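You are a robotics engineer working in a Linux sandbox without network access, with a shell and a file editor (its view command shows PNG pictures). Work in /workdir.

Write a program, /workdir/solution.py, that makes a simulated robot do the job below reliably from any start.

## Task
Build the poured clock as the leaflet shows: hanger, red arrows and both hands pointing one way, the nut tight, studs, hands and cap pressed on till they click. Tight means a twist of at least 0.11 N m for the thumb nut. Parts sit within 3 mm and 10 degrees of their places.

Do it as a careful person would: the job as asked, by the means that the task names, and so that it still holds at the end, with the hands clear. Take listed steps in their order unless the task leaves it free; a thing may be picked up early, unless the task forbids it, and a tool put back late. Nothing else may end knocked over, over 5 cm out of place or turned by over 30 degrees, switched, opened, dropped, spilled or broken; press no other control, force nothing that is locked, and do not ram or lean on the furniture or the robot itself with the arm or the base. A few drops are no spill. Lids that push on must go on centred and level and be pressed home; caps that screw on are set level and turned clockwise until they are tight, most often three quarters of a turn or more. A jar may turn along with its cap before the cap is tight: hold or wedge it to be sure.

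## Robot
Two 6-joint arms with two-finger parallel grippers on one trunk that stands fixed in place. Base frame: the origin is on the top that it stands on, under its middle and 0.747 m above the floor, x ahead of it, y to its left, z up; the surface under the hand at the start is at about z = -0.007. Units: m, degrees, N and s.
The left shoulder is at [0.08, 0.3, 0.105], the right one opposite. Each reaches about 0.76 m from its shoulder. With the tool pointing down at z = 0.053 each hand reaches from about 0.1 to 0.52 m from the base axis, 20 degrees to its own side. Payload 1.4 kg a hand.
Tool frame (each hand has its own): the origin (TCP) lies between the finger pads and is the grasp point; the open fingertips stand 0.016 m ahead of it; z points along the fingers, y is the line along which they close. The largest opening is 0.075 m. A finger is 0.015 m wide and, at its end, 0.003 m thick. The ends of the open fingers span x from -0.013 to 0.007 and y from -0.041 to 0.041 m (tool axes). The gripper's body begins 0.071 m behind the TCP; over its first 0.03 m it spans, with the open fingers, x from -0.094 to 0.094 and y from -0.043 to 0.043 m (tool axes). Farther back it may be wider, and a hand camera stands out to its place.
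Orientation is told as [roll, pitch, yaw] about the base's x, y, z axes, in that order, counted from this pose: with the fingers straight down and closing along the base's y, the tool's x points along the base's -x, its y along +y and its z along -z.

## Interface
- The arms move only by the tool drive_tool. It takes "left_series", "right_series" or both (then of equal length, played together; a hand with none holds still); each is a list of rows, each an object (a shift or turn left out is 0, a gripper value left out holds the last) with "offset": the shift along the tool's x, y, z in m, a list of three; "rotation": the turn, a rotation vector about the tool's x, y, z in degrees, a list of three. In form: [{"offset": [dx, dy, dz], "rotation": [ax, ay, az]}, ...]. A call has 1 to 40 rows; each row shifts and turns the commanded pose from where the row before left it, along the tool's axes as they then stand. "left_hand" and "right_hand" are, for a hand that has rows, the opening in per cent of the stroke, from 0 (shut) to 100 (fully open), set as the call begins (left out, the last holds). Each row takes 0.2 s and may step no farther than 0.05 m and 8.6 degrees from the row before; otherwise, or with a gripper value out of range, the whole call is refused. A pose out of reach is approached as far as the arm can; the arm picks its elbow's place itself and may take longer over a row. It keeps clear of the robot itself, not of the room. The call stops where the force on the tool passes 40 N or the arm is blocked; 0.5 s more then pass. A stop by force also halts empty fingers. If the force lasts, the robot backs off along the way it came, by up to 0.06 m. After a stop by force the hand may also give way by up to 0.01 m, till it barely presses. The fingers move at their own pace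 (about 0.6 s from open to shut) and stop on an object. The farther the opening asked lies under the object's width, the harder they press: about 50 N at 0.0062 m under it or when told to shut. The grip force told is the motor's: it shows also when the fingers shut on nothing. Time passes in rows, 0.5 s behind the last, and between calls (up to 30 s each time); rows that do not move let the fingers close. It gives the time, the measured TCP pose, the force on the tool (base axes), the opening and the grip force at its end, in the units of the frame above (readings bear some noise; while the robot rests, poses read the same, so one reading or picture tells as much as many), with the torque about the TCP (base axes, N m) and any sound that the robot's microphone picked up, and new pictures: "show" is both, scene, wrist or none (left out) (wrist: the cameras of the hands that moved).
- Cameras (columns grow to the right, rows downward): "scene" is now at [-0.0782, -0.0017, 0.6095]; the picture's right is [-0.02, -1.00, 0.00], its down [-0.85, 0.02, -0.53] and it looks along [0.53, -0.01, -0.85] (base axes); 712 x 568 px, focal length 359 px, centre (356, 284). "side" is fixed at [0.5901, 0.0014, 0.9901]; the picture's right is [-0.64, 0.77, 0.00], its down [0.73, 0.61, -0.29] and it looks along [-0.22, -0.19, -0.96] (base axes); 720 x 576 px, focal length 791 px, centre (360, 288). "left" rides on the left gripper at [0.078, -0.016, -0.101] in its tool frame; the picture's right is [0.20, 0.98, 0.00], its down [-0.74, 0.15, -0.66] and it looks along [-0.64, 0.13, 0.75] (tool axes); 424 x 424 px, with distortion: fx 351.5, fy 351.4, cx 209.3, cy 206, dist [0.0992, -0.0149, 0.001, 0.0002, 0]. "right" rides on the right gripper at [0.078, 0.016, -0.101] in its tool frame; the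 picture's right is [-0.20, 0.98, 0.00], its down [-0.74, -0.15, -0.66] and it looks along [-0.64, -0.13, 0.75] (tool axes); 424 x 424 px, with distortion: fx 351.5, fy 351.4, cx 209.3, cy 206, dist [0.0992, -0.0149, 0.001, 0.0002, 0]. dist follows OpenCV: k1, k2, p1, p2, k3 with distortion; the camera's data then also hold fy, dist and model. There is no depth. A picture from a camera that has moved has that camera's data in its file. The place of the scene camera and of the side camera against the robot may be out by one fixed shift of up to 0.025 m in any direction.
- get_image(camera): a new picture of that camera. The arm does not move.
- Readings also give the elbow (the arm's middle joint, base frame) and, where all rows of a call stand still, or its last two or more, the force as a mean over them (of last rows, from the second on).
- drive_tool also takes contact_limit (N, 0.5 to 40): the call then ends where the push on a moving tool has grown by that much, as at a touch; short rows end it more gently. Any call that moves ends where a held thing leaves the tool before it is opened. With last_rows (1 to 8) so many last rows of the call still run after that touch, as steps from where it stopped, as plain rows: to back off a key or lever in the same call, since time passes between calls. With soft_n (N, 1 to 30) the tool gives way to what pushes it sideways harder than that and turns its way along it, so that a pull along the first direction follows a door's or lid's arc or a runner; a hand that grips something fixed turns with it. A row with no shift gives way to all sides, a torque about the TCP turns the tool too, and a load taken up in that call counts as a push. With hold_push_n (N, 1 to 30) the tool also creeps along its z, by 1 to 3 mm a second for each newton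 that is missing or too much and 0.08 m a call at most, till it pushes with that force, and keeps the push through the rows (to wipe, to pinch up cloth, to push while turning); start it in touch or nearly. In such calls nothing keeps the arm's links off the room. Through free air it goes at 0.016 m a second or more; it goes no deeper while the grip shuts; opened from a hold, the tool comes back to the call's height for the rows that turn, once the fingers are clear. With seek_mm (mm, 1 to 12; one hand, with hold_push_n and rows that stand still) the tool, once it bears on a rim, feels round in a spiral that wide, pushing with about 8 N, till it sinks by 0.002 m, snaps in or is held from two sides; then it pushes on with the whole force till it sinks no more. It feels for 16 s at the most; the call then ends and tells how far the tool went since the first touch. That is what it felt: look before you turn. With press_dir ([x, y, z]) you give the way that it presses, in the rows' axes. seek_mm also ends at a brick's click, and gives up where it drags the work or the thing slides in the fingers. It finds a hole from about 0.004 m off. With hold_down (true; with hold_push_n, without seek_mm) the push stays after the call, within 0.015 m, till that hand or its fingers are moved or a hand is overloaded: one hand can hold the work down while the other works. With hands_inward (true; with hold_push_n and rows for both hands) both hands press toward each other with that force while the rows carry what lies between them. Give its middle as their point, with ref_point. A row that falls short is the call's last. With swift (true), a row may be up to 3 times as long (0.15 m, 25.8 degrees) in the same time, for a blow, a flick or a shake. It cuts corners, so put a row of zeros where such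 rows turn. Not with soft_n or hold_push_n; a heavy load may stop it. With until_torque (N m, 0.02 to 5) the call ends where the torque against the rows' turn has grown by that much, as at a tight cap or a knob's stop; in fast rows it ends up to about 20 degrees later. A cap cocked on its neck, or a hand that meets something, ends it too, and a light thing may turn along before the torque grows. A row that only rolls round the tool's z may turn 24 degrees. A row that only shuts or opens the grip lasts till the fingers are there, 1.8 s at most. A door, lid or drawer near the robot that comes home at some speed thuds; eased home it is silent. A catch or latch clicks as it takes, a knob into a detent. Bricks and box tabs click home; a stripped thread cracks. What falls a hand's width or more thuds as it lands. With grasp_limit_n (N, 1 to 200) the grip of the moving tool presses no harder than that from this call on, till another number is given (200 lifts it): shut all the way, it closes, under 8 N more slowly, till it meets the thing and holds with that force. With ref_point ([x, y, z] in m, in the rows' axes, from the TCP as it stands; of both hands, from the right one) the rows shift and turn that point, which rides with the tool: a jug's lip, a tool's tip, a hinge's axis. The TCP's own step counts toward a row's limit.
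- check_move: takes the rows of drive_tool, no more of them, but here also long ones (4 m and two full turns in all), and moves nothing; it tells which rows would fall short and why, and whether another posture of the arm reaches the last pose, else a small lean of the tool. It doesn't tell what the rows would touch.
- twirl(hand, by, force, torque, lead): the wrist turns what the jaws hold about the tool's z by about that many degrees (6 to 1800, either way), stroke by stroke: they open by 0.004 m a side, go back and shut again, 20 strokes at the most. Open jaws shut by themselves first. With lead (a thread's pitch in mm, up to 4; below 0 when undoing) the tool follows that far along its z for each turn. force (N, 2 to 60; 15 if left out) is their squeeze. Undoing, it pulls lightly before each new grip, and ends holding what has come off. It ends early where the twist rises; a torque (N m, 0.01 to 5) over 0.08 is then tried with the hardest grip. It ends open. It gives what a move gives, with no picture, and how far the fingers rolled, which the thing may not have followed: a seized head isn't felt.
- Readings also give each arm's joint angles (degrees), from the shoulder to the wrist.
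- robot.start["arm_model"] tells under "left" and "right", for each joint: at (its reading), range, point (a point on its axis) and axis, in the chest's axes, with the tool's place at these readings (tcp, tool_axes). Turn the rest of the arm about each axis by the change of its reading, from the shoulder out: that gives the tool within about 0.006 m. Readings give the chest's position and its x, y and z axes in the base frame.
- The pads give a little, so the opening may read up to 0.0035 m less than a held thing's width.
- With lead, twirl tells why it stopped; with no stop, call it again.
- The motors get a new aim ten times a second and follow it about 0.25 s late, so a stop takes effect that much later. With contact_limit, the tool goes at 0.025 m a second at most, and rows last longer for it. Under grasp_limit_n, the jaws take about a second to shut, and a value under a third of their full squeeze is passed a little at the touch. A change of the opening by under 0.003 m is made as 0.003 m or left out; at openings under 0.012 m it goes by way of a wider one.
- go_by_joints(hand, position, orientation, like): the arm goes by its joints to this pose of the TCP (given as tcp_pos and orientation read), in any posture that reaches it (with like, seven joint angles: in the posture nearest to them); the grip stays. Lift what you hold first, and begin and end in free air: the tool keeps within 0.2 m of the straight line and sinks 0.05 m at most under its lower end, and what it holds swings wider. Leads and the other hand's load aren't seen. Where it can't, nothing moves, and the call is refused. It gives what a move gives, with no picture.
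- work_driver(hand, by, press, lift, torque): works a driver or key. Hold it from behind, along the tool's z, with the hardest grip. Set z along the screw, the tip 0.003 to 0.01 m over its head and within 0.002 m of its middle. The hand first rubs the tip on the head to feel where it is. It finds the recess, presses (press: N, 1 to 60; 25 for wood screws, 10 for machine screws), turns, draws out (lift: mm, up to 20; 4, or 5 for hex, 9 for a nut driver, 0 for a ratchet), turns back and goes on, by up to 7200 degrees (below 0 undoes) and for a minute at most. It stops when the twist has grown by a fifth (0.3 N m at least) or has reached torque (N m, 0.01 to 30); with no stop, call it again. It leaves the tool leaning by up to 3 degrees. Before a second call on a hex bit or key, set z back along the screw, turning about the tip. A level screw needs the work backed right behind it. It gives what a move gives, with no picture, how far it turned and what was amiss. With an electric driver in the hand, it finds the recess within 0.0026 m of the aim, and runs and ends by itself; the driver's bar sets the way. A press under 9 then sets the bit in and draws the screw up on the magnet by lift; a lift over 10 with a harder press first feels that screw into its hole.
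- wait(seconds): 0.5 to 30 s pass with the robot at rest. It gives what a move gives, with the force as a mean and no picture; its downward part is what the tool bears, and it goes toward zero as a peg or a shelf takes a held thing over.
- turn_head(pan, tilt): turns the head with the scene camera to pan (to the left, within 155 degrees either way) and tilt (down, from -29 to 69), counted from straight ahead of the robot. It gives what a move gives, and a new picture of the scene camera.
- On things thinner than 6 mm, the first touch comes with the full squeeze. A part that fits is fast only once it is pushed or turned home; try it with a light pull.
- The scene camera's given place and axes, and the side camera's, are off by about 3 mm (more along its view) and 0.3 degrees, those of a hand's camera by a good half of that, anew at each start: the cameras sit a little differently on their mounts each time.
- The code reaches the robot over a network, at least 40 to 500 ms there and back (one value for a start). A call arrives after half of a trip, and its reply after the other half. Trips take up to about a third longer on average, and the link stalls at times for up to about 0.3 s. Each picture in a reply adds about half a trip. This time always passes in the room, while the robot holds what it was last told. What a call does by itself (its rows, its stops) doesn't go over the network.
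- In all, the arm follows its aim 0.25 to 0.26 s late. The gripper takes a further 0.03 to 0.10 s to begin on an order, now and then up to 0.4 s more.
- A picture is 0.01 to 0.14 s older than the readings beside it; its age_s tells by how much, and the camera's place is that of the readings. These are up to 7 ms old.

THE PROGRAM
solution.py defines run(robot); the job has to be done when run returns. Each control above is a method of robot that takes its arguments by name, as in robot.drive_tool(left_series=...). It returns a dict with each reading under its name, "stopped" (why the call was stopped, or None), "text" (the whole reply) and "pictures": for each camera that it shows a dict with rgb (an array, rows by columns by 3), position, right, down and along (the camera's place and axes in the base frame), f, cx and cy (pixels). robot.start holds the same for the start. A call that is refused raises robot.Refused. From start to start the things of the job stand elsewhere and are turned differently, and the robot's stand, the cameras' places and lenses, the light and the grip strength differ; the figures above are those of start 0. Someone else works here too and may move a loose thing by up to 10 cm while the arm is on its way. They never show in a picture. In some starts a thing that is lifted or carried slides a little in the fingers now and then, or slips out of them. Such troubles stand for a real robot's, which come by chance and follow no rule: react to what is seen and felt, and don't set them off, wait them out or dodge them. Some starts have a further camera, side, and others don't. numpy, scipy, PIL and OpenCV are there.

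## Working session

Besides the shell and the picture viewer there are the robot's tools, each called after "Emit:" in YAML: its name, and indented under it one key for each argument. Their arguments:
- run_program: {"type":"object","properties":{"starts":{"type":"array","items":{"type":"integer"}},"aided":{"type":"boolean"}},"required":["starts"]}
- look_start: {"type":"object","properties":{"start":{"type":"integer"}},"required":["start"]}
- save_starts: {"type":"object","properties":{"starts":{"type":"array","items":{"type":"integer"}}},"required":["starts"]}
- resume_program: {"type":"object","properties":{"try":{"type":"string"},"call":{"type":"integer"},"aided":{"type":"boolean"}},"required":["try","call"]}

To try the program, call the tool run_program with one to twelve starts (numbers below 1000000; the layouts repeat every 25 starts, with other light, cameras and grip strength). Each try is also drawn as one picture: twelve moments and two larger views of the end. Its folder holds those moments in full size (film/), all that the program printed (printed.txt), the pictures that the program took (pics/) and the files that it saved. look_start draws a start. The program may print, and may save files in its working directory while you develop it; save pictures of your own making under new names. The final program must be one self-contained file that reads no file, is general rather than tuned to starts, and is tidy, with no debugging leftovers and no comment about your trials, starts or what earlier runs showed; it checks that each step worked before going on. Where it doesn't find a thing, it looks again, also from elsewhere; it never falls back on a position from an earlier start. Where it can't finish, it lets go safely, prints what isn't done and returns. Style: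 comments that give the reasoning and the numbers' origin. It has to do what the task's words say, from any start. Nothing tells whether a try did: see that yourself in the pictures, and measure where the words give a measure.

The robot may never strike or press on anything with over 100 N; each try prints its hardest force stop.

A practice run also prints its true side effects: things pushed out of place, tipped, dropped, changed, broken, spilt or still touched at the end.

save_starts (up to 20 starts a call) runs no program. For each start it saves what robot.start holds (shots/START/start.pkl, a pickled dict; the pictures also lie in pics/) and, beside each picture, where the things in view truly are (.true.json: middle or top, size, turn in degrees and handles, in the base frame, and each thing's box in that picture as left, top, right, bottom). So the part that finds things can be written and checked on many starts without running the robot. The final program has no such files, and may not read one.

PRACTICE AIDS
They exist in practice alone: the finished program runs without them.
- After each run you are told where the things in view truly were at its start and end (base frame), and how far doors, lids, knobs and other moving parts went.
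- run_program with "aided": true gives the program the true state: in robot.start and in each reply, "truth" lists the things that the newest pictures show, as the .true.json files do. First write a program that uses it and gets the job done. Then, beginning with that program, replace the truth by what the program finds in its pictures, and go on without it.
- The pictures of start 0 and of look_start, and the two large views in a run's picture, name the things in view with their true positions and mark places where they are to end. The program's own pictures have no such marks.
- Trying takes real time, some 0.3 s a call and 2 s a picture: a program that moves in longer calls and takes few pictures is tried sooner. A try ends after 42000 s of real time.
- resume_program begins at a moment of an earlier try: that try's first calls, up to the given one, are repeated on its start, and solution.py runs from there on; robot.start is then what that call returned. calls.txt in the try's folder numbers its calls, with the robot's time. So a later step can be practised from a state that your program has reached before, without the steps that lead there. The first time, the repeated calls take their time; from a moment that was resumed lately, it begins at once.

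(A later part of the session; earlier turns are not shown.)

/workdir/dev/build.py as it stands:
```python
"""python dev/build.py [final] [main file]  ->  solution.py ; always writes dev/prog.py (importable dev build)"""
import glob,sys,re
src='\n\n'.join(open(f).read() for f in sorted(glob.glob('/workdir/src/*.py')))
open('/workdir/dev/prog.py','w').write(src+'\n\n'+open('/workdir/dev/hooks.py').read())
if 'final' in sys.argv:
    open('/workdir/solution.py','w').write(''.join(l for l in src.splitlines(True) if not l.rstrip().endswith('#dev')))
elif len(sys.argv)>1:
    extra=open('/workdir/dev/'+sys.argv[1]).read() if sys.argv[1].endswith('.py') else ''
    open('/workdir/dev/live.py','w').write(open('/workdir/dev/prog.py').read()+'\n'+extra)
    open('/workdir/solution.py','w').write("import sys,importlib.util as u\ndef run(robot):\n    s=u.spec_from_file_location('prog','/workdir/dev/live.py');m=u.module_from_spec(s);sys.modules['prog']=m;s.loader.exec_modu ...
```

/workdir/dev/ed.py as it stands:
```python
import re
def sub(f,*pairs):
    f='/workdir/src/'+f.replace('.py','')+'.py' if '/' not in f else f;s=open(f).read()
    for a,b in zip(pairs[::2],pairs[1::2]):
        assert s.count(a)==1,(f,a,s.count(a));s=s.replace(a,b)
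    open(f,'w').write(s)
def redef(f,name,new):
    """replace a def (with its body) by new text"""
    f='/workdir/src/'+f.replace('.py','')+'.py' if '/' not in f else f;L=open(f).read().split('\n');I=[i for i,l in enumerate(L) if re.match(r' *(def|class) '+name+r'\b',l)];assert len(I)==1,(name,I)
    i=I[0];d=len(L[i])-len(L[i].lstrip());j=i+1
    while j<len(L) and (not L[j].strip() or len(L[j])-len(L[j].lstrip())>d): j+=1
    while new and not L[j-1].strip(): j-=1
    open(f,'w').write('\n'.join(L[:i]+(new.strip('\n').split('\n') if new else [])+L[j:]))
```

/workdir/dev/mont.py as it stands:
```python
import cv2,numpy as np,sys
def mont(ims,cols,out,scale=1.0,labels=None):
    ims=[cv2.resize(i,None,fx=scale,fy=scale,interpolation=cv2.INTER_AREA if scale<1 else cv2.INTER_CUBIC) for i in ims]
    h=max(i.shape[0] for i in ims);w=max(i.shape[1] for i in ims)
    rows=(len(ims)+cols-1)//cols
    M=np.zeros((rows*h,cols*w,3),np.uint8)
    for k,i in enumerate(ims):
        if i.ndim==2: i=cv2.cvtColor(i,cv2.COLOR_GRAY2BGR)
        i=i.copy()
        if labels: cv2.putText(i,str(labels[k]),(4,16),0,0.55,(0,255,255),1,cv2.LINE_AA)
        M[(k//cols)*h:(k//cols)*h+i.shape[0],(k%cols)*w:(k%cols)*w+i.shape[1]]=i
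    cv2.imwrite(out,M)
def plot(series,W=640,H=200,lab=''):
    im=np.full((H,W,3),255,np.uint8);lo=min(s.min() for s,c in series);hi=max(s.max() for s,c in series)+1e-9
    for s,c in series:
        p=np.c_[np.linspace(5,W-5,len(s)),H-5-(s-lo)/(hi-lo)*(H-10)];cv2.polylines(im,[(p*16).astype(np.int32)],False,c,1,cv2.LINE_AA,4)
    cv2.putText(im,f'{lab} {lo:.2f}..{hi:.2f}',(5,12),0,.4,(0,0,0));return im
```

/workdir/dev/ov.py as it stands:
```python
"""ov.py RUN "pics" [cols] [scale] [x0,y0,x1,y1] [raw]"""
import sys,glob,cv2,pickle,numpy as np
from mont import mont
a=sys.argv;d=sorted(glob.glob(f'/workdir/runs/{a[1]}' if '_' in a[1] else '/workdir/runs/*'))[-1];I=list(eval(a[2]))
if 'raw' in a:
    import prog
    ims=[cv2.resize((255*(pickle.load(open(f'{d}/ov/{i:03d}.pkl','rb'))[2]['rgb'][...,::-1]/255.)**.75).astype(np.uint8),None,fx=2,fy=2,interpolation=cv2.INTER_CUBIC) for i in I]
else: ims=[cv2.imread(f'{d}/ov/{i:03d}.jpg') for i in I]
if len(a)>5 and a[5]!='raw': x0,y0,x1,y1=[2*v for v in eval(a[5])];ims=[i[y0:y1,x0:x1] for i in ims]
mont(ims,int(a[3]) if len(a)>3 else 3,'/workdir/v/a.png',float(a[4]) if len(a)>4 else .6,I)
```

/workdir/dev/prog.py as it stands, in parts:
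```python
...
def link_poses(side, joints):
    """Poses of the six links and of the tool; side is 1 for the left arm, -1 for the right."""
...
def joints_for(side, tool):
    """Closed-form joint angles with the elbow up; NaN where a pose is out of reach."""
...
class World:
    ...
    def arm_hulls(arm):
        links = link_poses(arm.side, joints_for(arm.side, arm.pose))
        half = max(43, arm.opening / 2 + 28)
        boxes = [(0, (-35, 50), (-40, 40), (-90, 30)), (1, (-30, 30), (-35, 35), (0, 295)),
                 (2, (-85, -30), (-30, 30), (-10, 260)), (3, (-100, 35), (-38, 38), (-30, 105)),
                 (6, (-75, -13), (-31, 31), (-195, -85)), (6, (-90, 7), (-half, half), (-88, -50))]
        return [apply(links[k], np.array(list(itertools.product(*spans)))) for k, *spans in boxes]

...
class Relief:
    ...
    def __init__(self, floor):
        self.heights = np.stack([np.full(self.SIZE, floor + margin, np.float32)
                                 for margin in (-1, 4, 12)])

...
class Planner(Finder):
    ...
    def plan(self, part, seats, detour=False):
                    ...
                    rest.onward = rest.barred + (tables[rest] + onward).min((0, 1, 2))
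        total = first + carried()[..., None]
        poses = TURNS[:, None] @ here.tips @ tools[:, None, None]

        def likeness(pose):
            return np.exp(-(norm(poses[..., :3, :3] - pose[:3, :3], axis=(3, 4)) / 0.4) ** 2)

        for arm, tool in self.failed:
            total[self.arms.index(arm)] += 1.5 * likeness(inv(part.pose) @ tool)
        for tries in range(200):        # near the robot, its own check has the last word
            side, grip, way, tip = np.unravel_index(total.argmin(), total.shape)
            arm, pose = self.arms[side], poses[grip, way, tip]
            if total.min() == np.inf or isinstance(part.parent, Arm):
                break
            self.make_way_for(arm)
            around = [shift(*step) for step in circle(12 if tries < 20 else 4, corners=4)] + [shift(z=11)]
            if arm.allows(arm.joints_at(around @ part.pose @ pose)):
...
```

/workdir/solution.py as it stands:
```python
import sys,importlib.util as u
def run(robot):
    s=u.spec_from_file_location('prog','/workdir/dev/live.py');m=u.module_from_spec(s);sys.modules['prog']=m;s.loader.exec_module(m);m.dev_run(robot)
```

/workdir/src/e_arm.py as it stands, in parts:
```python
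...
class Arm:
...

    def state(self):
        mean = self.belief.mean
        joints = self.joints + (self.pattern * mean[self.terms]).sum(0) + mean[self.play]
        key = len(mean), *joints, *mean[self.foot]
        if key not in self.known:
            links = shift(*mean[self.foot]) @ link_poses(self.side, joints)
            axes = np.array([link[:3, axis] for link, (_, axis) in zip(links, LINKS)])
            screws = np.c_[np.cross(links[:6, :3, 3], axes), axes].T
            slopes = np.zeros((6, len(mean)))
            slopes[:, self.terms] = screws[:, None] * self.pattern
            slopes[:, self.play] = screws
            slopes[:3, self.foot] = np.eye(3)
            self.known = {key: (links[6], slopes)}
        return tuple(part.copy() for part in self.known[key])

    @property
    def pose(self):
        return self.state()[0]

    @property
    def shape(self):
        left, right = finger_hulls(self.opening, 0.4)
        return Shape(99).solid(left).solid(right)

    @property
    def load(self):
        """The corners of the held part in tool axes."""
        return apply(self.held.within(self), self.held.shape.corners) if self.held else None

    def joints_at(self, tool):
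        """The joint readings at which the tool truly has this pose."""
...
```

```bash
cd /workdir/dev; ./E <<'X'
from ed import *
sub('g_motion',"for margin in (-1, 4, 12)])","for margin in (1, 4, 12)])")
sub('i_planning',"+= 1.5 * likeness","+= 3 * likeness")
X
python build.py run; ./E t_plan.py "[1,9,12,15,17,20,22]"
```

```text
   1 0l     1l     0l     22rrr  1l     1l     9r     1l     0l     1r     1l     2l     0l      7s
   9 0l     8ll    1l     4r     2l     7l     X74    X77    1l     X73    3l     4l     3r      5s
  12 0l     8rl    0r     8l     1r     0r     12r    0r     1r     0l     0r     0r     1l      6s
  15 0r     2r     0r     4r     1r     1r     12r    2r     9r     -      3r     4r     1r      4s
  17 X53    X63    4l     4r     X71    X76    X78    1l     4l     -      X69    X74    -       3s
  20 4r     2r     0r     4l     1r     1r     2r     0r     12r    3r     9r     X67    1r      4s
  22 0r     0r     0r     4l     1r     0r     X35    0r     2r     3r     1r     2r     0r      5s
```

Emit:
resume_program:
  try: "043_start1"
  call: 722
  aided: true

```text
start 1: the program ran to its end; ended at 1174 s after 187 calls; force stops 0; side effects: none; picture: runs/045_start1/film.png
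truly, at the start (base frame, m): clock holder middle [0.33, 0.126, 0.01], turned -28.0 degrees; clock movement middle [0.136, 0.09, 0.022], turned 42.0 degrees; steel hanger middle [0.27, -0.088, 0.013], turned -80.0 degrees; rubber washer middle [0.133, -0.111, 0.013], turned -170.0 degrees; poured dial middle [0.252, 0.389, 0.031], turned -116.0 degrees; steel washer middle [0.142, -0.161, 0.013], turned -170.0 degrees; thumb nut middle [0.15, -0.21, 0.016], turned -170.0 degrees; hour stud middle [0.448, -0.043, 0.001], turned 27.0 degrees; hour stud middle [0.345, -0.11, 0.0], turned -81.0 degrees; hour stud middle [0.153, 0.012, 0.001], turned -6.0 degrees; hour stud middle [0.233, -0.287, 0.001], turned -136.0 degrees; hour hand middle [0.299, -0.149, 0.015], turned 100.0 degrees; minute hand middle [0.293, -0.201, 0.015], turned 100.0 degrees; red cap middle [0.135, 0.195, 0.0], turned 170.0 degrees; leaflet middle [0.568, 0.141, 0.127], turned -84.0 degrees; parts board middle [0.227, -0.156, 0.006], turned -80.0 degrees
truly, at the end (base frame, m): clock holder middle [0.33, 0.126, 0.01], turned -28.0 degrees; clock movement middle [0.324, 0.114, 0.034], turned -28.0 degrees; poured dial middle [0.324, 0.114, 0.029], turned -25.0 degrees; thumb nut middle [0.324, 0.114, 0.038], turned -109.0 degrees; hour stud middle [0.378, 0.089, 0.034], turned 50.0 degrees; hour stud middle [0.349, 0.168, 0.034], turned -85.0 degrees; hour stud middle [0.269, 0.139, 0.034], turned 30.0 degrees; hour stud middle [0.298, 0.06, 0.034], turned -61.0 degrees; hour hand middle [0.331, 0.129, 0.048], turned -27.0 degrees; minute hand middle [0.338, 0.141, 0.055], turned -28.0 degrees; red cap middle [0.324, 0.114, 0.064], turned 164.0 degrees; wooden puck middle [0.252, 0.389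, 0.011], turned -156.0 degrees; parts board middle [0.227, -0.156, 0.006], turned -80.0 degrees
The clock is built.
```

```bash
cd /workdir/dev; ./G 045_start1 . zzz | cut -c1-250;  echo "043_start22 619" > resume.txt
```

```text
== surveyed call 722 real 0s
plan stud right lean 90 way 0 tip 0 cost 11 pick 0.7 19 stations
in hand [0.63 -0.02 -0.13 0.78 0.73 -0.16]
== held stud call 737 real 18s [-0.3 1.7 0.7]
== put stud call 752 real 33s
route arch 1 crowding 2.3 rows 4.6
plan stud right lean 60 way 0 tip 0 cost 5.1 pick 0.7 1 stations
route arch 1 crowding 1.2 rows 5.3
in hand [0.12 -0.38 -1.48 -0.61 0.45 -0.14]
== held stud call 771 real 49s [0.8 1.9 4.3] ~ [0.6 2.3 4.3] ledge 0 [1.9 -0.2 2.6] ~ [2.0 0.7 1.2]
c795 r 5r at [333.7 158.5 39.9] lag [-49.3 -94.8 -117.6] F [1 2 17] op 10.6 {'heard': 'snap'}
press 20 True 172
== put stud call 799 real 119s
plan hour hand left lean 24 way 9 tip 0 cost 1.3 pick 0 1 stations
in hand [-0.06 0.42 -1.66 -0.02 -0.23 -0.32]
== held hour hand call 813 real 135s [-0.0 0.2 13.4] [-0.1 -0.0 6.7] [-0.1 -0.3 2.1]
c828 l 5r at [325.7 114.2 60] lag [-0.4 21.7 -34.1] F [-2 0 12] op 14.1 {'heard': 'snap'}
press 14 True 114
== put hour hand call 832 real 177s
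plan minute hand right lean 16 way 20 tip 0 cost 2.1 pick 0 1 stations
in hand [-0.94 0.03 -0.72 -0.86 -0.71 -2.23]
== held minute hand call 844 real 189s [-0.5 2.7 11.7] ~ [-1.6 0.7 6.2] [-0.4 1.4 6.0] ~ [-0.9 0.2 0.8]
c865 r 5r at [319.9 109.1 66.4] lag [-25.2 -20.4 -55.3] F [-1 -3 10] op 13 {'heard': 'snap'}
press 14 True 97
== put minute hand call 869 real 250s
plan cap left lean 4 way 34 tip 0 cost 0.1 pick 0 1 stations
in hand [-0.26 0.48 -0.35 0.1 0.25 -0.02]
== held cap call 887 real 264s [0.7 0.8 3.4] [0.8 0.9 3.4] ~ [0.5 0.0 -0.4]
c902 l 5r at [326 109.2 74.6] lag [-5.1 6.4 -34.7] F [-2 2 18] op 11.4 {'heard': 'snap'}
press 20 True 26
== put cap call 906 real 304s
end 909 calls 293 pictures real 307s
```

Emit:
resume_program:
  try: "043_start22"
  call: 619
  aided: true

```text
start 22: the program ran to its end; ended at 1261 s after 256 calls; force stops 0; side effects: none; picture: runs/046_start22/film.png
truly, at the start (base frame, m): clock holder middle [0.422, -0.221, 0.011], turned -53.0 degrees; clock movement middle [0.252, -0.262, 0.023], turned 32.0 degrees; steel hanger middle [0.454, -0.423, 0.014], turned -28.0 degrees; rubber washer middle [0.389, -0.546, 0.014], turned -118.0 degrees; poured dial middle [0.209, -0.079, 0.032], turned -71.0 degrees; steel washer middle [0.434, -0.57, 0.014], turned -118.0 degrees; thumb nut middle [0.478, -0.593, 0.017], turned -118.0 degrees; hour stud middle [0.322, -0.347, 0.002], turned 0.0 degrees; hour stud middle [0.571, -0.541, 0.002], turned 49.0 degrees; hour stud middle [0.638, -0.579, 0.002], turned 174.0 degrees; hour stud middle [0.36, -0.484, 0.002], turned -15.0 degrees; hour hand middle [0.52, -0.438, 0.016], turned 152.0 degrees; minute hand middle [0.558, -0.474, 0.016], turned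 152.0 degrees; red cap middle [0.249, -0.145, 0.001], turned -142.0 degrees; parts board middle [0.482, -0.499, 0.007], turned -28.0 degrees
truly, at the end (base frame, m): clock holder middle [0.422, -0.221, 0.011], turned -53.0 degrees; clock movement middle [0.411, -0.229, 0.035], turned -53.0 degrees; steel hanger middle [0.429, -0.214, 0.024], turned -50.0 degrees; rubber washer middle [0.41, -0.229, 0.027], turned -71.0 degrees; poured dial middle [0.411, -0.229, 0.03], turned -52.0 degrees; steel washer middle [0.411, -0.229, 0.034], turned -76.0 degrees; thumb nut middle [0.411, -0.229, 0.039], turned -80.0 degrees; hour stud middle [0.363, -0.266, 0.035], turned 19.0 degrees; hour stud middle [0.458, -0.193, 0.035], turned 86.0 degrees; hour stud middle [0.447, -0.277, 0.035], turned -167.0 degrees; hour stud middle [0.374, -0.182, 0.035], turned 1.0 degrees; hour hand middle [0.424, -0.219, 0.049], turned -53.0 degrees; minute hand middle [0.435, -0.21, 0.056], turned -53.0 degrees; red cap middle [0.411, -0.229, 0.065], turned 125.0 degrees
The clock is built.
```

```bash
cd /workdir/dev; ./G 046_start22 . zzz | cut -c1-250
```

```text
== surveyed call 619 real 0s
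plan stud right lean 150 way 12 tip 0 cost 13.2 pick 0.8 21 stations
in hand [0.95 -0.93 0.53 0.29 0.85 0.03]
== held stud call 630 real 13s
route arch 1 crowding 4.8 rows 28.7 [0.4 0.8 1.4] ~ [-0.3 -0.4 1.1]
route arch 1 crowding 0.5 rows 7.3
== put stud call 671 real 37s
plan stud left lean 60 way 0 tip 0 cost 4.9 pick 0.8 3 stations
in hand [0.91 0.14 -0.42 -0.45 -0.68 -0.02]
== held stud call 690 real 52s [0.6 -0.6 1.4] [0.7 -1.2 1.3]
c703 l 5r at [375.9 -166.8 40.8] lag [-58.6 93.4 -136] F [-4 5 19] op 10.5 {'heard': 'snap'}
press 20 True 203
== put stud call 707 real 92s
plan stud right lean 44 way 34 tip 0 cost 3.5 pick 2.2 2 stations
in hand [-1.4 0.6 0.4 0.61 0.46 -0.26]
== held stud call 721 real 106s [-0.3 0.7 3.5] [0.5 -0.9 2.8] ~ [-0.5 -0.3 1.0]
c740 r 5r at [447.6 -272.7 46.9] lag [-82.9 7.1 -59.5] F [1 -3 12] op 10.3 {'heard': 'snap'}
press 14 True 135
== put stud call 744 real 153s
plan stud right lean 28 way 34 tip 0 cost 1.9 pick 1.2 1 stations
in hand [0.51 -0.46 -0.86 -0.14 0.22 0.06]
== held stud call 753 real 161s [0.6 0.8 5.1] ~ [0.5 0.6 5.3] ~ [1.4 2.0 5.0] ledge -0.7 [0.9 -0.3 4.4] ~ [-1.1 -0.3 1.6] [-0.3 -0.2 1.6]
c779 r 5r at [457.8 -196.5 47.6] lag [-87.6 -26.8 -57.2] F [2 1 19] op 10.1 {'heard': 'snap'}
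press 20 True 79
== put stud call 783 real 228s
plan hour hand right lean 24 way 12 tip 0 cost 1.2 pick 0.3 1 stations
in hand [0.3 -0.32 -0.35 0.18 0.11 3.13]
== held hour hand call 796 real 241s [-0.9 0.7 12.0] [-0.0 0.7 5.8] [0.3 0.5 0.9]
c810 r 5r at [418.4 -228.6 61.1] lag [-16.1 -5.2 -18.2] F [-3 0 6] op 12.7 {'heard': 'snap'}
press 8 True 45
== put hour hand call 814 real 280s
plan minute hand right lean 32 way 14 tip 0 cost 2.7 pick 0.4 1 stations
in hand [0.37 -0.11 -0.71 0.08 -0.7 -0.11]
== held minute hand call 825 real 291s [-0.2 0.0 8.1] [0.0 0.3 1.2]
c837 r 5r at [418.5 -231.9 69.4] lag [-8.9 -6.8 -18.7] F [-3 -0 6] op 13.7 {'heard': 'snap'}
press 8 True 63
== put minute hand call 841 real 319s
plan cap right lean 0 way 4 tip 0 cost 0.4 pick 0 1 stations
in hand [0.26 -0.08 0.97 -0.2 0.23 -0.17]
== held cap call 855 real 329s [-0.1 -0.3 1.3] [0.0 -0.1 0.4]
c868 r 5r at [420.2 -230.4 73.4] lag [-7.8 -12.6 -43.1] F [-1 1 20] op 11.2 {'heard': 'snap'}
press 20 True 54
== put cap call 872 real 365s
end 875 calls 268 pictures real 368s
```

```bash
cd /workdir/dev; ./E <<'X'
from ed import *
sub('g_motion',"for margin in (1, 4, 12)])","for margin in (0.2, 4, 12)])")
X
python build.py run; ./E t_plan.py "[17,20,22]"; rm -rf ../runs/03[0-9]_* ../runs/040_*; df -h . | tail -1
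```

```text
  17 6rl    X63    4l     4r     X71    X76    X78    1l     4l     -      17ll   X74    -       4s
  20 4r     2r     0r     4l     1r     1r     2r     0r     12r    3r     8rr    14rr   1r      5s
  22 0r     0r     0r     4l     1r     0r     13rrr  0r     2r     3r     1r     2r     0r      9s
/dev/vda        252G  5.9G   76G   8% /
```

Emit:
run_program:
  starts: [0,3,4,7,10,11]
  aided: true

```text
start 0: the program ran to its end; ended at 61 s after 32 calls; force stops 0; side effects: none; picture: runs/047_start0/film.png
truly, at the start (base frame, m): clock holder middle [0.371, 0.011, 0.01], turned -53.0 degrees; clock movement middle [0.315, -0.196, 0.022], turned -53.0 degrees; steel hanger middle [0.57, -0.124, 0.012], turned -48.0 degrees; rubber washer middle [0.467, -0.217, 0.013], turned -138.0 degrees; poured dial middle [0.213, -0.055, 0.031], turned -116.0 degrees; steel washer middle [0.5, -0.254, 0.012], turned -138.0 degrees; thumb nut middle [0.534, -0.291, 0.015], turned -138.0 degrees; hour stud middle [0.638, -0.319, 0.0], turned 139.0 degrees; hour stud middle [0.446, -0.341, 0.0], turned 168.0 degrees; hour stud middle [0.555, -0.325, 0.008], turned 13.0 degrees; hour stud middle [0.401, -0.176, 0.0], turned 38.0 degrees; hour hand middle [0.627, -0.16, 0.015], turned 132.0 degrees; minute hand middle [0.65, -0.207, 0.015], turned 132.0 degrees; red cap middle [0.269, -0.144, -0.001], turned -133.0 degrees; parts board middle [0.57, -0.205, 0.006], turned -48.0 degrees; leaflet middle [0.591, 0.107, 0.126], turned -43.0 degrees
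truly, at the end (base frame, m): clock holder middle [0.371, 0.011, 0.01], turned -53.0 degrees; clock movement middle [0.315, -0.196, 0.022], turned -53.0 degrees; steel hanger middle [0.57, -0.124, 0.012], turned -48.0 degrees; rubber washer middle [0.467, -0.217, 0.013], turned -138.0 degrees; poured dial middle [0.213, -0.055, 0.031], turned -116.0 degrees; steel washer middle [0.5, -0.254, 0.012], turned -138.0 degrees; thumb nut middle [0.534, -0.291, 0.015], turned -138.0 degrees; hour stud middle [0.638, -0.319, 0.0], turned 139.0 degrees; hour stud middle [0.446, -0.341, 0.0], turned 168.0 degrees; hour stud middle [0.555, -0.325, 0.008], turned 13.0 degrees; hour stud middle [0.401, -0.176, 0.0], turned 38.0 degrees; hour hand middle [0.627, -0.16, 0.015], turned 132.0 degrees; minute hand middle [0.65, -0.207, 0.015], turned 132.0 degrees; red cap middle [0.269, -0.144, -0.001], turned -133.0 degrees; parts board middle [0.57, -0.205, 0.006], turned -48.0 degrees; leaflet middle [0.591, 0.107, 0.126], turned -43.0 degrees
CRASH qhull.pyx", line 284, in scipy.spatial._qhull._Qhull.__init__
ValueError: Points cannot contain NaN

start 3: the program ran to its end; ended at 444 s after 319 calls; force stops 0; side effects: none; picture: runs/047_start3/film.png
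truly, at the start (base frame, m): clock holder middle [0.32, -0.21, 0.016], turned -42.0 degrees; clock movement middle [0.096, -0.11, 0.028], turned 154.0 degrees; steel hanger middle [0.549, -0.205, 0.018], turned -52.0 degrees; rubber washer middle [0.44, -0.291, 0.019], turned -142.0 degrees; poured dial middle [0.206, -0.007, 0.037], turned -69.0 degrees; steel washer middle [0.471, -0.331, 0.018], turned -142.0 degrees; thumb nut middle [0.502, -0.37, 0.022], turned -142.0 degrees; hour stud middle [0.58, -0.136, 0.006], turned -84.0 degrees; hour stud middle [0.484, -0.109, 0.006], turned 158.0 degrees; hour stud middle [0.677, -0.195, 0.006], turned 171.0 degrees; hour stud middle [0.481, -0.435, 0.006], turned 32.0 degrees; hour hand middle [0.603, -0.246, 0.021], turned 128.0 degrees; minute hand middle [0.623, -0.293, 0.021], turned 128.0 degrees; parts board middle [0.544, -0.286, 0.012], turned -52.0 degrees; leaflet middle [0.553, 0.095, 0.132], turned -38.0 degrees
truly, at the end (base frame, m): clock holder middle [0.32, -0.21, 0.016], turned -42.0 degrees; clock movement middle [0.307, -0.216, 0.043], turned -42.0 degrees; steel hanger middle [0.33, -0.215, 0.03], turned -92.0 degrees; rubber washer middle [0.307, -0.215, 0.034], turned -152.0 degrees; poured dial middle [0.307, -0.215, 0.039], turned -37.0 degrees; steel washer middle [0.471, -0.331, 0.018], turned -142.0 degrees; thumb nut middle [0.502, -0.37, 0.022], turned -142.0 degrees; hour stud middle [0.58, -0.136, 0.006], turned -84.0 degrees; hour stud middle [0.484, -0.109, 0.006], turned 158.0 degrees; hour stud middle [0.677, -0.195, 0.006], turned 171.0 degrees; hour stud middle [0.481, -0.435, 0.006], turned 32.0 degrees; hour hand middle [0.603, -0.246, 0.021], turned 128.0 degrees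; minute hand middle [0.623, -0.293, 0.021], turned 128.0 degrees; red cap middle [0.284, -0.047, 0.006], turned -52.0 degrees
the dial is not seen where it was set down
the dial is not seen where it should be
the dial is not seen where it should be
Stopping: the dial could not be put in its place.
Not done: dial, steel washer, thumb nut, stud, stud, stud, stud, hour hand, minute hand, cap

start 4: the program ran to its end; ended at 904 s after 660 calls; force stops 0; side effects: none; picture: runs/047_start4/film.png
truly, at the start (base frame, m): clock holder middle [0.547, -0.199, 0.013], turned -141.0 degrees; clock movement middle [0.417, -0.461, 0.025], turned -109.0 degrees; steel hanger middle [0.633, -0.351, 0.015], turned -44.0 degrees; rubber washer middle [0.537, -0.452, 0.016], turned -134.0 degrees; poured dial middle [0.293, -0.057, 0.034], turned -72.0 degrees; steel washer middle [0.573, -0.486, 0.015], turned -134.0 degrees; thumb nut middle [0.609, -0.521, 0.018], turned -134.0 degrees; hour stud middle [0.738, -0.337, 0.003], turned 80.0 degrees; hour stud middle [0.49, -0.368, 0.003], turned -20.0 degrees; hour stud middle [0.675, -0.299, 0.003], turned -28.0 degrees; hour stud middle [0.509, -0.529, 0.003], turned 18.0 degrees; hour hand middle [0.693, -0.383, 0.018], turned 136.0 degrees; minute hand middle [0.719, -0.428, 0.018], turned 136.0 degrees; red cap middle [0.226, -0.342, 0.002], turned -151.0 degrees; leaflet middle [0.661, 0.003, 0.129], turned -52.0 degrees
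truly, at the end (base frame, m): clock holder middle [0.547, -0.199, 0.013], turned -141.0 degrees; clock movement middle [0.538, -0.189, 0.037], turned -141.0 degrees; steel hanger middle [0.554, -0.206, 0.026], turned -141.0 degrees; rubber washer middle [0.538, -0.189, 0.028], turned -110.0 degrees; poured dial middle [0.538, -0.189, 0.032], turned -138.0 degrees; steel washer middle [0.538, -0.189, 0.035], turned -106.0 degrees; thumb nut middle [0.538, -0.189, 0.04], turned -109.0 degrees; hour stud middle [0.493, -0.229, 0.037], turned 92.0 degrees; hour stud middle [0.578, -0.234, 0.037], turned -7.0 degrees; hour stud middle [0.498, -0.144, 0.037], turned -15.0 degrees; hour stud middle [0.582, -0.149, 0.037], turned 60.0 degrees; hour hand middle [0.548, -0.202, 0.05], turned -142.0 degrees; minute hand middle [0.704, -0.383, 0.008], turned 90.0 degrees; red cap middle [0.226, -0.342, 0.002], turned -151.0 degrees
the fingers did not close on the minute hand
no hand can take the minute hand
no hand can take the minute hand
Stopping: the minute hand could not be put in its place.
Not done: minute hand, cap

start 7: the program ran to its end; ended at 1098 s after 689 calls; force stops 0; side effects: none; picture: runs/047_start7/film.png
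truly, at the start (base frame, m): clock holder middle [0.336, 0.043, 0.012], turned 177.0 degrees; clock movement middle [0.144, 0.11, 0.024], turned -157.0 degrees; steel hanger middle [0.378, -0.145, 0.014], turned -87.0 degrees; rubber washer middle [0.24, -0.152, 0.015], turned -177.0 degrees; poured dial middle [0.278, 0.254, 0.033], turned -174.0 degrees; steel washer middle [0.242, -0.202, 0.015], turned -177.0 degrees; thumb nut middle [0.245, -0.252, 0.018], turned -177.0 degrees; hour stud middle [0.177, -0.104, 0.003], turned -33.0 degrees; hour stud middle [0.191, -0.219, 0.003], turned 3.0 degrees; hour stud middle [0.474, -0.099, 0.003], turned -26.0 degrees; hour stud middle [0.248, -0.332, 0.003], turned -30.0 degrees; hour hand middle [0.399, -0.209, 0.017], turned 93.0 degrees; minute hand middle [0.388, -0.259, 0.017], turned 93.0 degrees; red cap middle [0.144, -0.146, 0.002], turned -157.0 degrees; parts board middle [0.328, -0.208, 0.008], turned -87.0 degrees; leaflet middle [0.612, 0.135, 0.128], turned -92.0 degrees
truly, at the end (base frame, m): clock holder middle [0.336, 0.043, 0.012], turned 177.0 degrees; clock movement middle [0.336, 0.055, 0.036], turned 177.0 degrees; steel hanger middle [0.334, 0.032, 0.025], turned 175.0 degrees; rubber washer middle [0.336, 0.055, 0.027], turned -166.0 degrees; poured dial middle [0.336, 0.054, 0.031], turned 175.0 degrees; steel washer middle [0.336, 0.055, 0.035], turned -146.0 degrees; thumb nut middle [0.336, 0.055, 0.039], turned -112.0 degrees; hour stud middle [0.331, -0.006, 0.036], turned -48.0 degrees; hour stud middle [0.276, 0.059, 0.036], turned 70.0 degrees; hour stud middle [0.396, 0.049, 0.036], turned 0.0 degrees; hour stud middle [0.341, 0.114, 0.036], turned 55.0 degrees; hour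 hand middle [0.335, 0.039, 0.05], turned 177.0 degrees; minute hand middle [0.335, 0.025, 0.056], turned 177.0 degrees; red cap middle [0.336, 0.055, 0.066], turned -129.0 degrees; wooden puck middle [0.278, 0.254, 0.013], turned 146.0 degrees; parts board middle [0.328, -0.207, 0.008], turned -87.0 degrees
The clock is built.

start 10: the program ran to its end; ended at 213 s after 150 calls; force stops 0; side effects: none; picture: runs/047_start10/film.png
truly, at the start (base frame, m): clock holder middle [0.389, 0.05, 0.014], turned 110.0 degrees; clock movement middle [0.268, 0.36, 0.027], turned -34.0 degrees; steel hanger middle [0.426, -0.151, 0.017], turned -92.0 degrees; rubber washer middle [0.287, -0.145, 0.018], turned 178.0 degrees; poured dial middle [0.429, 0.308, 0.036], turned -166.0 degrees; steel washer middle [0.285, -0.195, 0.017], turned 178.0 degrees; thumb nut middle [0.283, -0.245, 0.02], turned 178.0 degrees; hour stud middle [0.232, 0.001, 0.005], turned 13.0 degrees; hour stud middle [0.197, -0.217, 0.005], turned 71.0 degrees; hour stud middle [0.171, -0.117, 0.005], turned -118.0 degrees; hour hand middle [0.441, -0.217, 0.019], turned 88.0 degrees; minute hand middle [0.425, -0.266, 0.019], turned 88.0 degrees; wooden puck middle [0.429, 0.308, 0.016], turned 154.0 degrees; parts board middle [0.37, -0.209, 0.011], turned -92.0 degrees; leaflet middle [0.643, 0.11, 0.131], turned -93.0 degrees
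truly, at the end (base frame, m): clock holder middle [0.389, 0.05, 0.014], turned 110.0 degrees; clock movement middle [0.401, 0.054, 0.039], turned 111.0 degrees; steel hanger middle [0.419, 0.069, 0.028], turned -49.0 degrees; rubber washer middle [0.287, -0.145, 0.018], turned 178.0 degrees; poured dial middle [0.429, 0.308, 0.036], turned -166.0 degrees; steel washer middle [0.285, -0.195, 0.017], turned 178.0 degrees; thumb nut middle [0.283, -0.245, 0.02], turned 178.0 degrees; hour stud middle [0.232, 0.001, 0.005], turned 13.0 degrees; hour stud middle [0.197, -0.217, 0.005], turned 71.0 degrees; hour stud middle [0.171, -0.117, 0.005], turned -118.0 degrees; hour hand middle [0.441, -0.217, 0.019], turned 88.0 degrees; minute hand middle [0.425, -0.266, 0.019], turned 88.0 degrees; parts board middle [0.37, -0.209, 0.011], turned -92.0 degrees; wooden puck middle [0.429, 0.308, 0.016], turned 154.0 degrees
the hanger is not seen where it should be
the fingers did not close on the hanger
the hanger is not seen where it should be
Stopping: the hanger could not be put in its place.
Not done: hanger, rubber washer, dial, steel washer, thumb nut, stud, stud, stud, stud, hour hand, minute hand, cap

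start 11: the program ran to its end; ended at 233 s after 167 calls; force stops 0; side effects: none; picture: runs/047_start11/film.png
truly, at the start (base frame, m): clock holder middle [0.383, 0.171, 0.01], turned -8.0 degrees; clock movement middle [0.212, 0.19, 0.022], turned 83.0 degrees; steel hanger middle [0.455, -0.069, 0.013], turned -94.0 degrees; rubber washer middle [0.316, -0.058, 0.013], turned 176.0 degrees; poured dial middle [0.346, 0.355, 0.031], turned -152.0 degrees; steel washer middle [0.312, -0.108, 0.013], turned 176.0 degrees; thumb nut middle [0.308, -0.158, 0.016], turned 176.0 degrees; hour stud middle [0.482, -0.26, 0.001], turned -77.0 degrees; hour stud middle [0.252, -0.191, 0.001], turned 128.0 degrees; hour stud middle [0.233, 0.076, 0.001], turned 81.0 degrees; hour stud middle [0.21, 0.032, 0.001], turned -116.0 degrees; hour hand middle [0.467, -0.135, 0.015], turned 86.0 degrees; minute hand middle [0.45, -0.184, 0.015], turned 86.0 degrees; red cap middle [0.261, 0.0, 0.0], turned 72.0 degrees; parts board middle [0.396, -0.125, 0.006], turned -94.0 degrees; leaflet middle [0.65, 0.022, 0.127], turned -87.0 degrees
truly, at the end (base frame, m): clock holder middle [0.383, 0.171, 0.01], turned -8.0 degrees; clock movement middle [0.381, 0.159, 0.034], turned -8.0 degrees; steel hanger middle [0.384, 0.184, 0.024], turned -6.0 degrees; rubber washer middle [0.381, 0.159, 0.026], turned -148.0 degrees; poured dial middle [0.361, 0.349, 0.031], turned -121.0 degrees; steel washer middle [0.312, -0.108, 0.013], turned 176.0 degrees; thumb nut middle [0.308, -0.158, 0.016], turned 176.0 degrees; hour stud middle [0.482, -0.26, 0.001], turned -77.0 degrees; hour stud middle [0.252, -0.191, 0.001], turned 128.0 degrees; hour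 stud middle [0.233, 0.076, 0.001], turned 81.0 degrees; hour stud middle [0.21, 0.032, 0.001], turned -116.0 degrees; hour hand middle [0.467, -0.135, 0.015], turned 86.0 degrees; minute hand middle [0.45, -0.184, 0.015], turned 86.0 degrees; red cap middle [0.261, 0.0, 0.0], turned 72.0 degrees
the right arm stopped: right hand out of reach, approached as far as the arm can
the right arm stopped: right hand out of reach, approached as far as the arm can
the right arm stopped: right hand out of reach, approached as far as the arm can
Stopping: the dial could not be put in its place.
Not done: dial, steel washer, thumb nut, stud, stud, stud, stud, hour hand, minute hand, cap
```

```bash
cd /workdir/dev; ./G 047_start0 . zzz p | cut -c1-230 | head -32
```

```text
p1:fing(182 .99 m1.8)
p2:fing(189 .97 m0.8)
p3:fing(184 .96 m2.6)
p4:fing(189 .95 m0.4)
p5:hold(321 .92 m0.8) hold(325 .67 m0.6) hold!(326 .47 m1) hold!(320 .42 m0.9) boar(327 .95 m0.6) boar(340 .81 m0.2) boar!(372 .34 m0.3) boar!(342 .36 m0.5) dial(213 .95 m0.2) dial(211 .79 m0.7) dial(206 .85 m0.3) dial(206 .93 m0.
p6:hold(401 .94 m2.9) boar(233 .94 m0.5) dial(29 .97 m0.9) hang(66 .91 m0.5) hang(65 .91 m0.5) minu(56 .91 m1.5) hour(42 .88 m1.1) hour(42 .86 m0.5)
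p7:dial(395 .94 m2.1) hold(256 .86 m1.8) boar(199 .93 m0.9) move(114 .87 m0.9) thum!(28 .79 m0.2) thum!(28 .79 m0.2) rubb(23 .78 m0.3) stee!(17 .71 m0.4)
p8:boar(191 .92 m0.7) move(173 .95 m0.7) dial(50 1.00 m1) hold(45 .78 m2) hold(45 .78 m0.7) minu(27 1.00 m0.7)
p9:hold(404 .98 m3) boar(43 1.00 m0.9) hang(25 .88 m0.7)
p10:boar(436 .95 m3.5) hang(134 .88 m1.1) hang(130 .88 m0.8) minu(86 .94 m0.6) thum(76 .97 m0.2) rubb(42 1.00 m0.5) stee(56 .84 m0.2) stee(53 .83 m0.2) hour(64 .94 m0.7)
p11:dial(373 .94 m1.3) hold(233 .98 m1.8)
p12:boar(390 .97 m1.6) move(168 .95 m1) dial(82 .88 m1.7) hang(57 .89 m0.5) hang(55 .89 m0.4) minu(49 .88 m0.4) rubb(30 .97 m1.2) hour(33 .97 m0.3) hold!(34 .68 m0.4) hold(40 .78 m0.5)
p13:boar(390 .95 m1.5) hang(75 .85 m0.5) hang(71 .85 m0.3) hold(67 .70 m1.5) hold!(65 .51 m3.6) thum(62 .95 m1.5) hour(43 .95 m0.6) minu(35 .89 m0.5) rubb(28 .93 m0.1) stud(35 1.00 m0.4) stud(47 .77 m1) stud(47 .81 m1.5) stud!(49 
p14:boar(191 .91 m1.7) rubb(48 .90 m0.3) move!(45 .51 m4.2) move!(43 .65 m4) thum!(38 .82 m1.1) thum!(38 .84 m1) stee(23 .96 m0.6) hang!(28 .79 m0.7) stud(54 .98 m1.1) stud!(60 .35 m0.5) stud!(59 .36 m2.6) stud!(53 .38 m2.6) stud!
route arch 0.12 crowding 0.1 rows 7.8
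p15:boar(104 .90 m1.7)
Traceback (most recent call last):
File "/workdir/dev/live.py", line 2463, in dev_run
try: main(DEV.robot,job)
~~~~^^^^^^^^^^^^^^^
File "/workdir/dev/live.py", line 2467, in main
(job or Job(robot)).build()
~~~~~~~~~~~~~~~~~~~~~~~~~^^
File "/workdir/dev/live.py", line 2379, in build
self.survey()
~~~~~~~~~~~^^
File "/workdir/dev/live.py", line 1506, in survey
self.locate(knob)
~~~~~~~~~~~^^^^^^
File "/workdir/dev/live.py", line 1548, in locate
if self.try_specks(thing):
~~~~~~~~~~~~~~~^^^^^^^
```

```bash
cd /workdir/dev; tail -22 ../runs/047_start0/log.txt | grep -v '\^' | cut -c1-200; grep -n "^ *p1[56]" ../runs/047_start0/log.txt | cut -c1-300
```

```text
    self.survey()
  File "/workdir/dev/live.py", line 1506, in survey
    self.locate(knob)
  File "/workdir/dev/live.py", line 1548, in locate
    if self.try_specks(thing):
  File "/workdir/dev/live.py", line 1604, in try_specks
    for odds, place in (self.find_specks(self.last, thing) if self.last else [])
  File "/workdir/dev/live.py", line 1573, in find_specks
    robot.solid(hull)
  File "/workdir/dev/live.py", line 208, in solid
    self.solids.append((np.unique(ConvexHull(corners).equations.round(5), axis=0), corners))
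  File "scipy/spatial/_qhull.pyx", line 2492, in scipy.spatial._qhull.ConvexHull.__init__
  File "scipy/spatial/_qhull.pyx", line 284, in scipy.spatial._qhull._Qhull.__init__
ValueError: Points cannot contain NaN

end 32 calls 15 pictures real 47s cpu 8s
31:   p15:  boar(104 0.90 0.7 m1.7)
```

```bash
cd /workdir/dev; ./E <<'X'
from ed import *
sub('e_arm',"""    def state(self):
        mean = self.belief.mean
        joints = self.joints + (self.pattern * mean[self.terms]).sum(0) + mean[self.play]
""","""    @property
    def true_joints(self):
        mean = self.belief.mean
        return self.joints + (self.pattern * mean[self.terms]).sum(0) + mean[self.play]

    def state(self):
        mean, joints = self.belief.mean, self.true_joints
""")
sub('f_world',"link_poses(arm.side, joints_for(arm.side, arm.pose))","link_poses(arm.side, arm.true_joints)")
X
./G 047_start3 "put rubber" zzz t | cut -c1-250;  ./G 047_start3 "held dial" TROUBLE cp dia,hol,han | cut -c1-150 | tail -32
```

```text
== put rubber washer call 218 real 243s
plan dial left lean 90 way 33 tip 4 cost 5.3 pick 1.8 1 stations
dial [204 -9 74] yaw -66 tilt 26 | est [218.2 -5.6 73.2] yaw -68.6 tilt 26.6
== held dial call 235 real 263s [0 1.4 27.2] [-0.4 1.3 13.5] [-0.0 -0.0 12.6]
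TROUBLE the dial is not seen where it was set down
== trouble call 270 real 320s
plan dial left lean 90 way 29 tip 4 cost 4.3 pick 1.8 1 stations
TROUBLE the dial is not seen where it should be
== trouble call 292 real 339s
plan dial left lean 90 way 34 tip 3 cost 4.4 pick 1.8 1 stations
TROUBLE the dial is not seen where it should be
== trouble call 313 real 361s
end 319 calls 116 pictures real 366s
p87:hold(218 .66 m3.9) hold(223 .72 m2.8) hang!(110 .33 m0.1) hang!(114 .37 m2.1) dial(89 .89 m0.4)
c240 l 2r at [296 -152.9 80.9] lag [1.7 -1.3 7.5] F [-0 -0 -1] op 4.6
p88:dial(168 .73 m0.8) dial(158 .76 m0.9) hold(140 .76 m0.2) hold(142 .73 m0.1)
p89:hold(231 .69 m1.9) hold(234 .64 m0.7) hang!(106 .40 m0.3) hang!(107 .41 m2.7) dial(86 .88 m0.6)
c243 l 2r at [297.9 -152.1 83.5] lag [1 -2 8.3] F [0 0 0] op 4.6
p90:dial(165 .75 m0.7) dial(155 .78 m0.5) hold(143 .74 m0.1) hold(145 .76 m0.1)
p91:hold(224 .71 m0.9) hold(225 .73 m0.7) hang!(107 .36 m0.9) hang!(107 .44 m1.8) dial(86 .90 m0.6)
c246 l 2r at [297.9 -152.3 84.9] lag [1 -4.6 15.1] F [-0 1 -1] op 4.6
p92:dial(169 .74 m1.1) dial(170 .74 m0.7) hold(148 .73 m0.1) hold(151 .71 m0.1)
p93:hold(230 .75 m1.1) hold(231 .74 m0.8) hang!(107 .26 m0.4) hang!(107 .36 m2.2) dial(86 .88 m0.6)
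c249 l 2r at [297.4 -154 88.4] lag [0.2 -2.6 7.2] F [-0 1 1] op 4.6
p94:dial(165 .80 m0.7) dial(161 .80 m0.5) hold(149 .73 m0.2) hold(150 .73 m0.3)
p95:hold(226 .69 m0.7) hold(232 .70 m0.5) hang!(110 .38 m0.1) hang!(110 .45 m3.1) dial(87 .89 m0.6)
c252 l 5r at [297.1 -152.7 75.7] lag [0.1 -2.1 7] F [-0 -0 0] op 4.6
p96:dial(165 .75 m0.6) dial(167 .73 m0.3) hold(142 .75 m0.1) hold(141 .74 m0.1)
p97:hold(218 .74 m0.5) hold(218 .78 m0.5) hang!(106 .35 m0.6) hang!(107 .43 m0.8) dial(87 .83 m0.6) [0 1.4 27.2]
c255 l 5r at [296.7 -153 61.8] lag [0.9 -2 8.5] F [0 0 1] op 4.6
p98:dial(152 .76 m0.9) dial(156 .73 m1) hold(138 .83 m0.2)
p99:hold!(120 .61 m1.5) hold(128 .62 m1.2) hang!(93 .37 m0.6) hang!(99 .52 m3.9) dial(84 .79 m0.6) [-0.4 1.3 13.5]
c258 l 2r at [297.9 -154.2 60.5] lag [1.3 -3 7.3] F [-0 1 -0] op 4.6
p100:dial(162 .75 m0.3) dial(152 .73 m0.6) hold(140 .74 m0.2) hold(140 .74 m0.3)
p101:hold(113 .63 m1) hold!(121 .60 m0.8) hang!(90 .32 m0.2) hang!(91 .32 m1.8) dial(84 .86 m0.5) [-0.0 -0.0 12.6]
c261 l 3r at [297.8 -154.1 61.7] lag [1.4 -1.2 6] F [0 -1 -2] op 23.5 
c262 l 8r at [273.1 -126.7 72.2] lag [-0.5 0 3.4] F [1 0 -0] op 23.5
c263 l 8r at [272.9 -128.7 134.2] lag [-0.2 -0.7 2.3] F [0 0 -0] op 23.5
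p102:dial!(202 .34 m3.8) dial!(200 .38 m6) hold(77 .70 m1.1) hold!(76 .63 m0.5)
c265 l 19r at [281.4 306.2 404] lag [-1.8 0 1.3] F [0 -0 -0] op 23.5
c266 r 9r at [266.7 -228.4 170.3] lag [0.5 -0.4 -2.7] F [0 -0 0] op 75 
p103:dial!(344 .54 m4) dial(337 .55 m3.9) hold(155 .83 m1.5) hold!(159 .57 m1.3)
c269 r 4r at [234.4 -238.8 149.1] lag [-0.8 -1.4 -0.6] F [1 0 1] op 75 
p104:dial!(389 .46 m4.3) dial!(394 .45 m3.8) hold(137 .80 m2.2) hold!(143 .38 m1.5) dial!(388 .43 m5.1)
TROUBLE the dial is not seen where it was set down
```

```bash
cd /workdir/dev; ./G 047_start3 "surveyed" "put rubber" t | cut -c1-330; ./E ov.py 047_start3 "[94,95,103]" 3 .45
```

```text
== surveyed call 123 real 133s
plan movement right lean 12 way 0 tip 0 cost 0.4 pick 0 1 stations
in hand [0.37 -0.21 0.57 -0.17 0.26 -0.13]
movement [95 -111 54] yaw 154 tilt 0 | est [108.8 -107.7 55.3] yaw 153.8 tilt 0.3
== held movement call 142 real 146s [0.9 -0.6 3.7] [0.4 -0.8 -0.3]
movement [311 -219 40] yaw -42 tilt 0 | est [323.8 -217 40.8] yaw -42.1 tilt 0.1
== put movement call 160 real 168s
plan hanger right lean 20 way 0 tip 0 cost 1.2 pick 0.2 1 stations
in hand [0.07 0.62 -0.35 0.07 0.04 -0.12]
hanger [549 -205 50] yaw -52 tilt 1 | est [562.7 -203.7 50.9] yaw -52.4 tilt 0.6
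== held hanger call 169 real 178s [1.7 -0.5 37.5] [0.4 -0.8 29.3] [0.8 -0.7 21.7] [0.5 -0.0 14.1] [-0 -0.1 5.5]
hanger [325 -202 29] yaw -40 tilt 0 | est [338.4 -198.6 29.9] yaw -39.8 tilt 0.4
== put hanger call 188 real 205s
plan rubber washer right lean 8 way 5 tip 0 cost 0.1 pick 0.1 1 stations
in hand [0.13 -0.01 -0.49 -0.15 -0.25 -0.05]
rubber washer [440 -292 50] yaw -142 tilt 0 | est [453.1 -290 50.9] yaw -52 tilt 0.3
== held rubber washer call 201 real 218s [0.6 1.0 36.6] [0.4 0.6 28.3] [0.3 0.0 18.8] [0.8 0.0 10.5] [0.7 0.4 5.9]
rubber washer [311 -219 31] yaw -122 tilt 0 | est [323.2 -216.9 32.8] yaw -32.1 tilt 0.2
== put rubber washer call 218 real 243s
```

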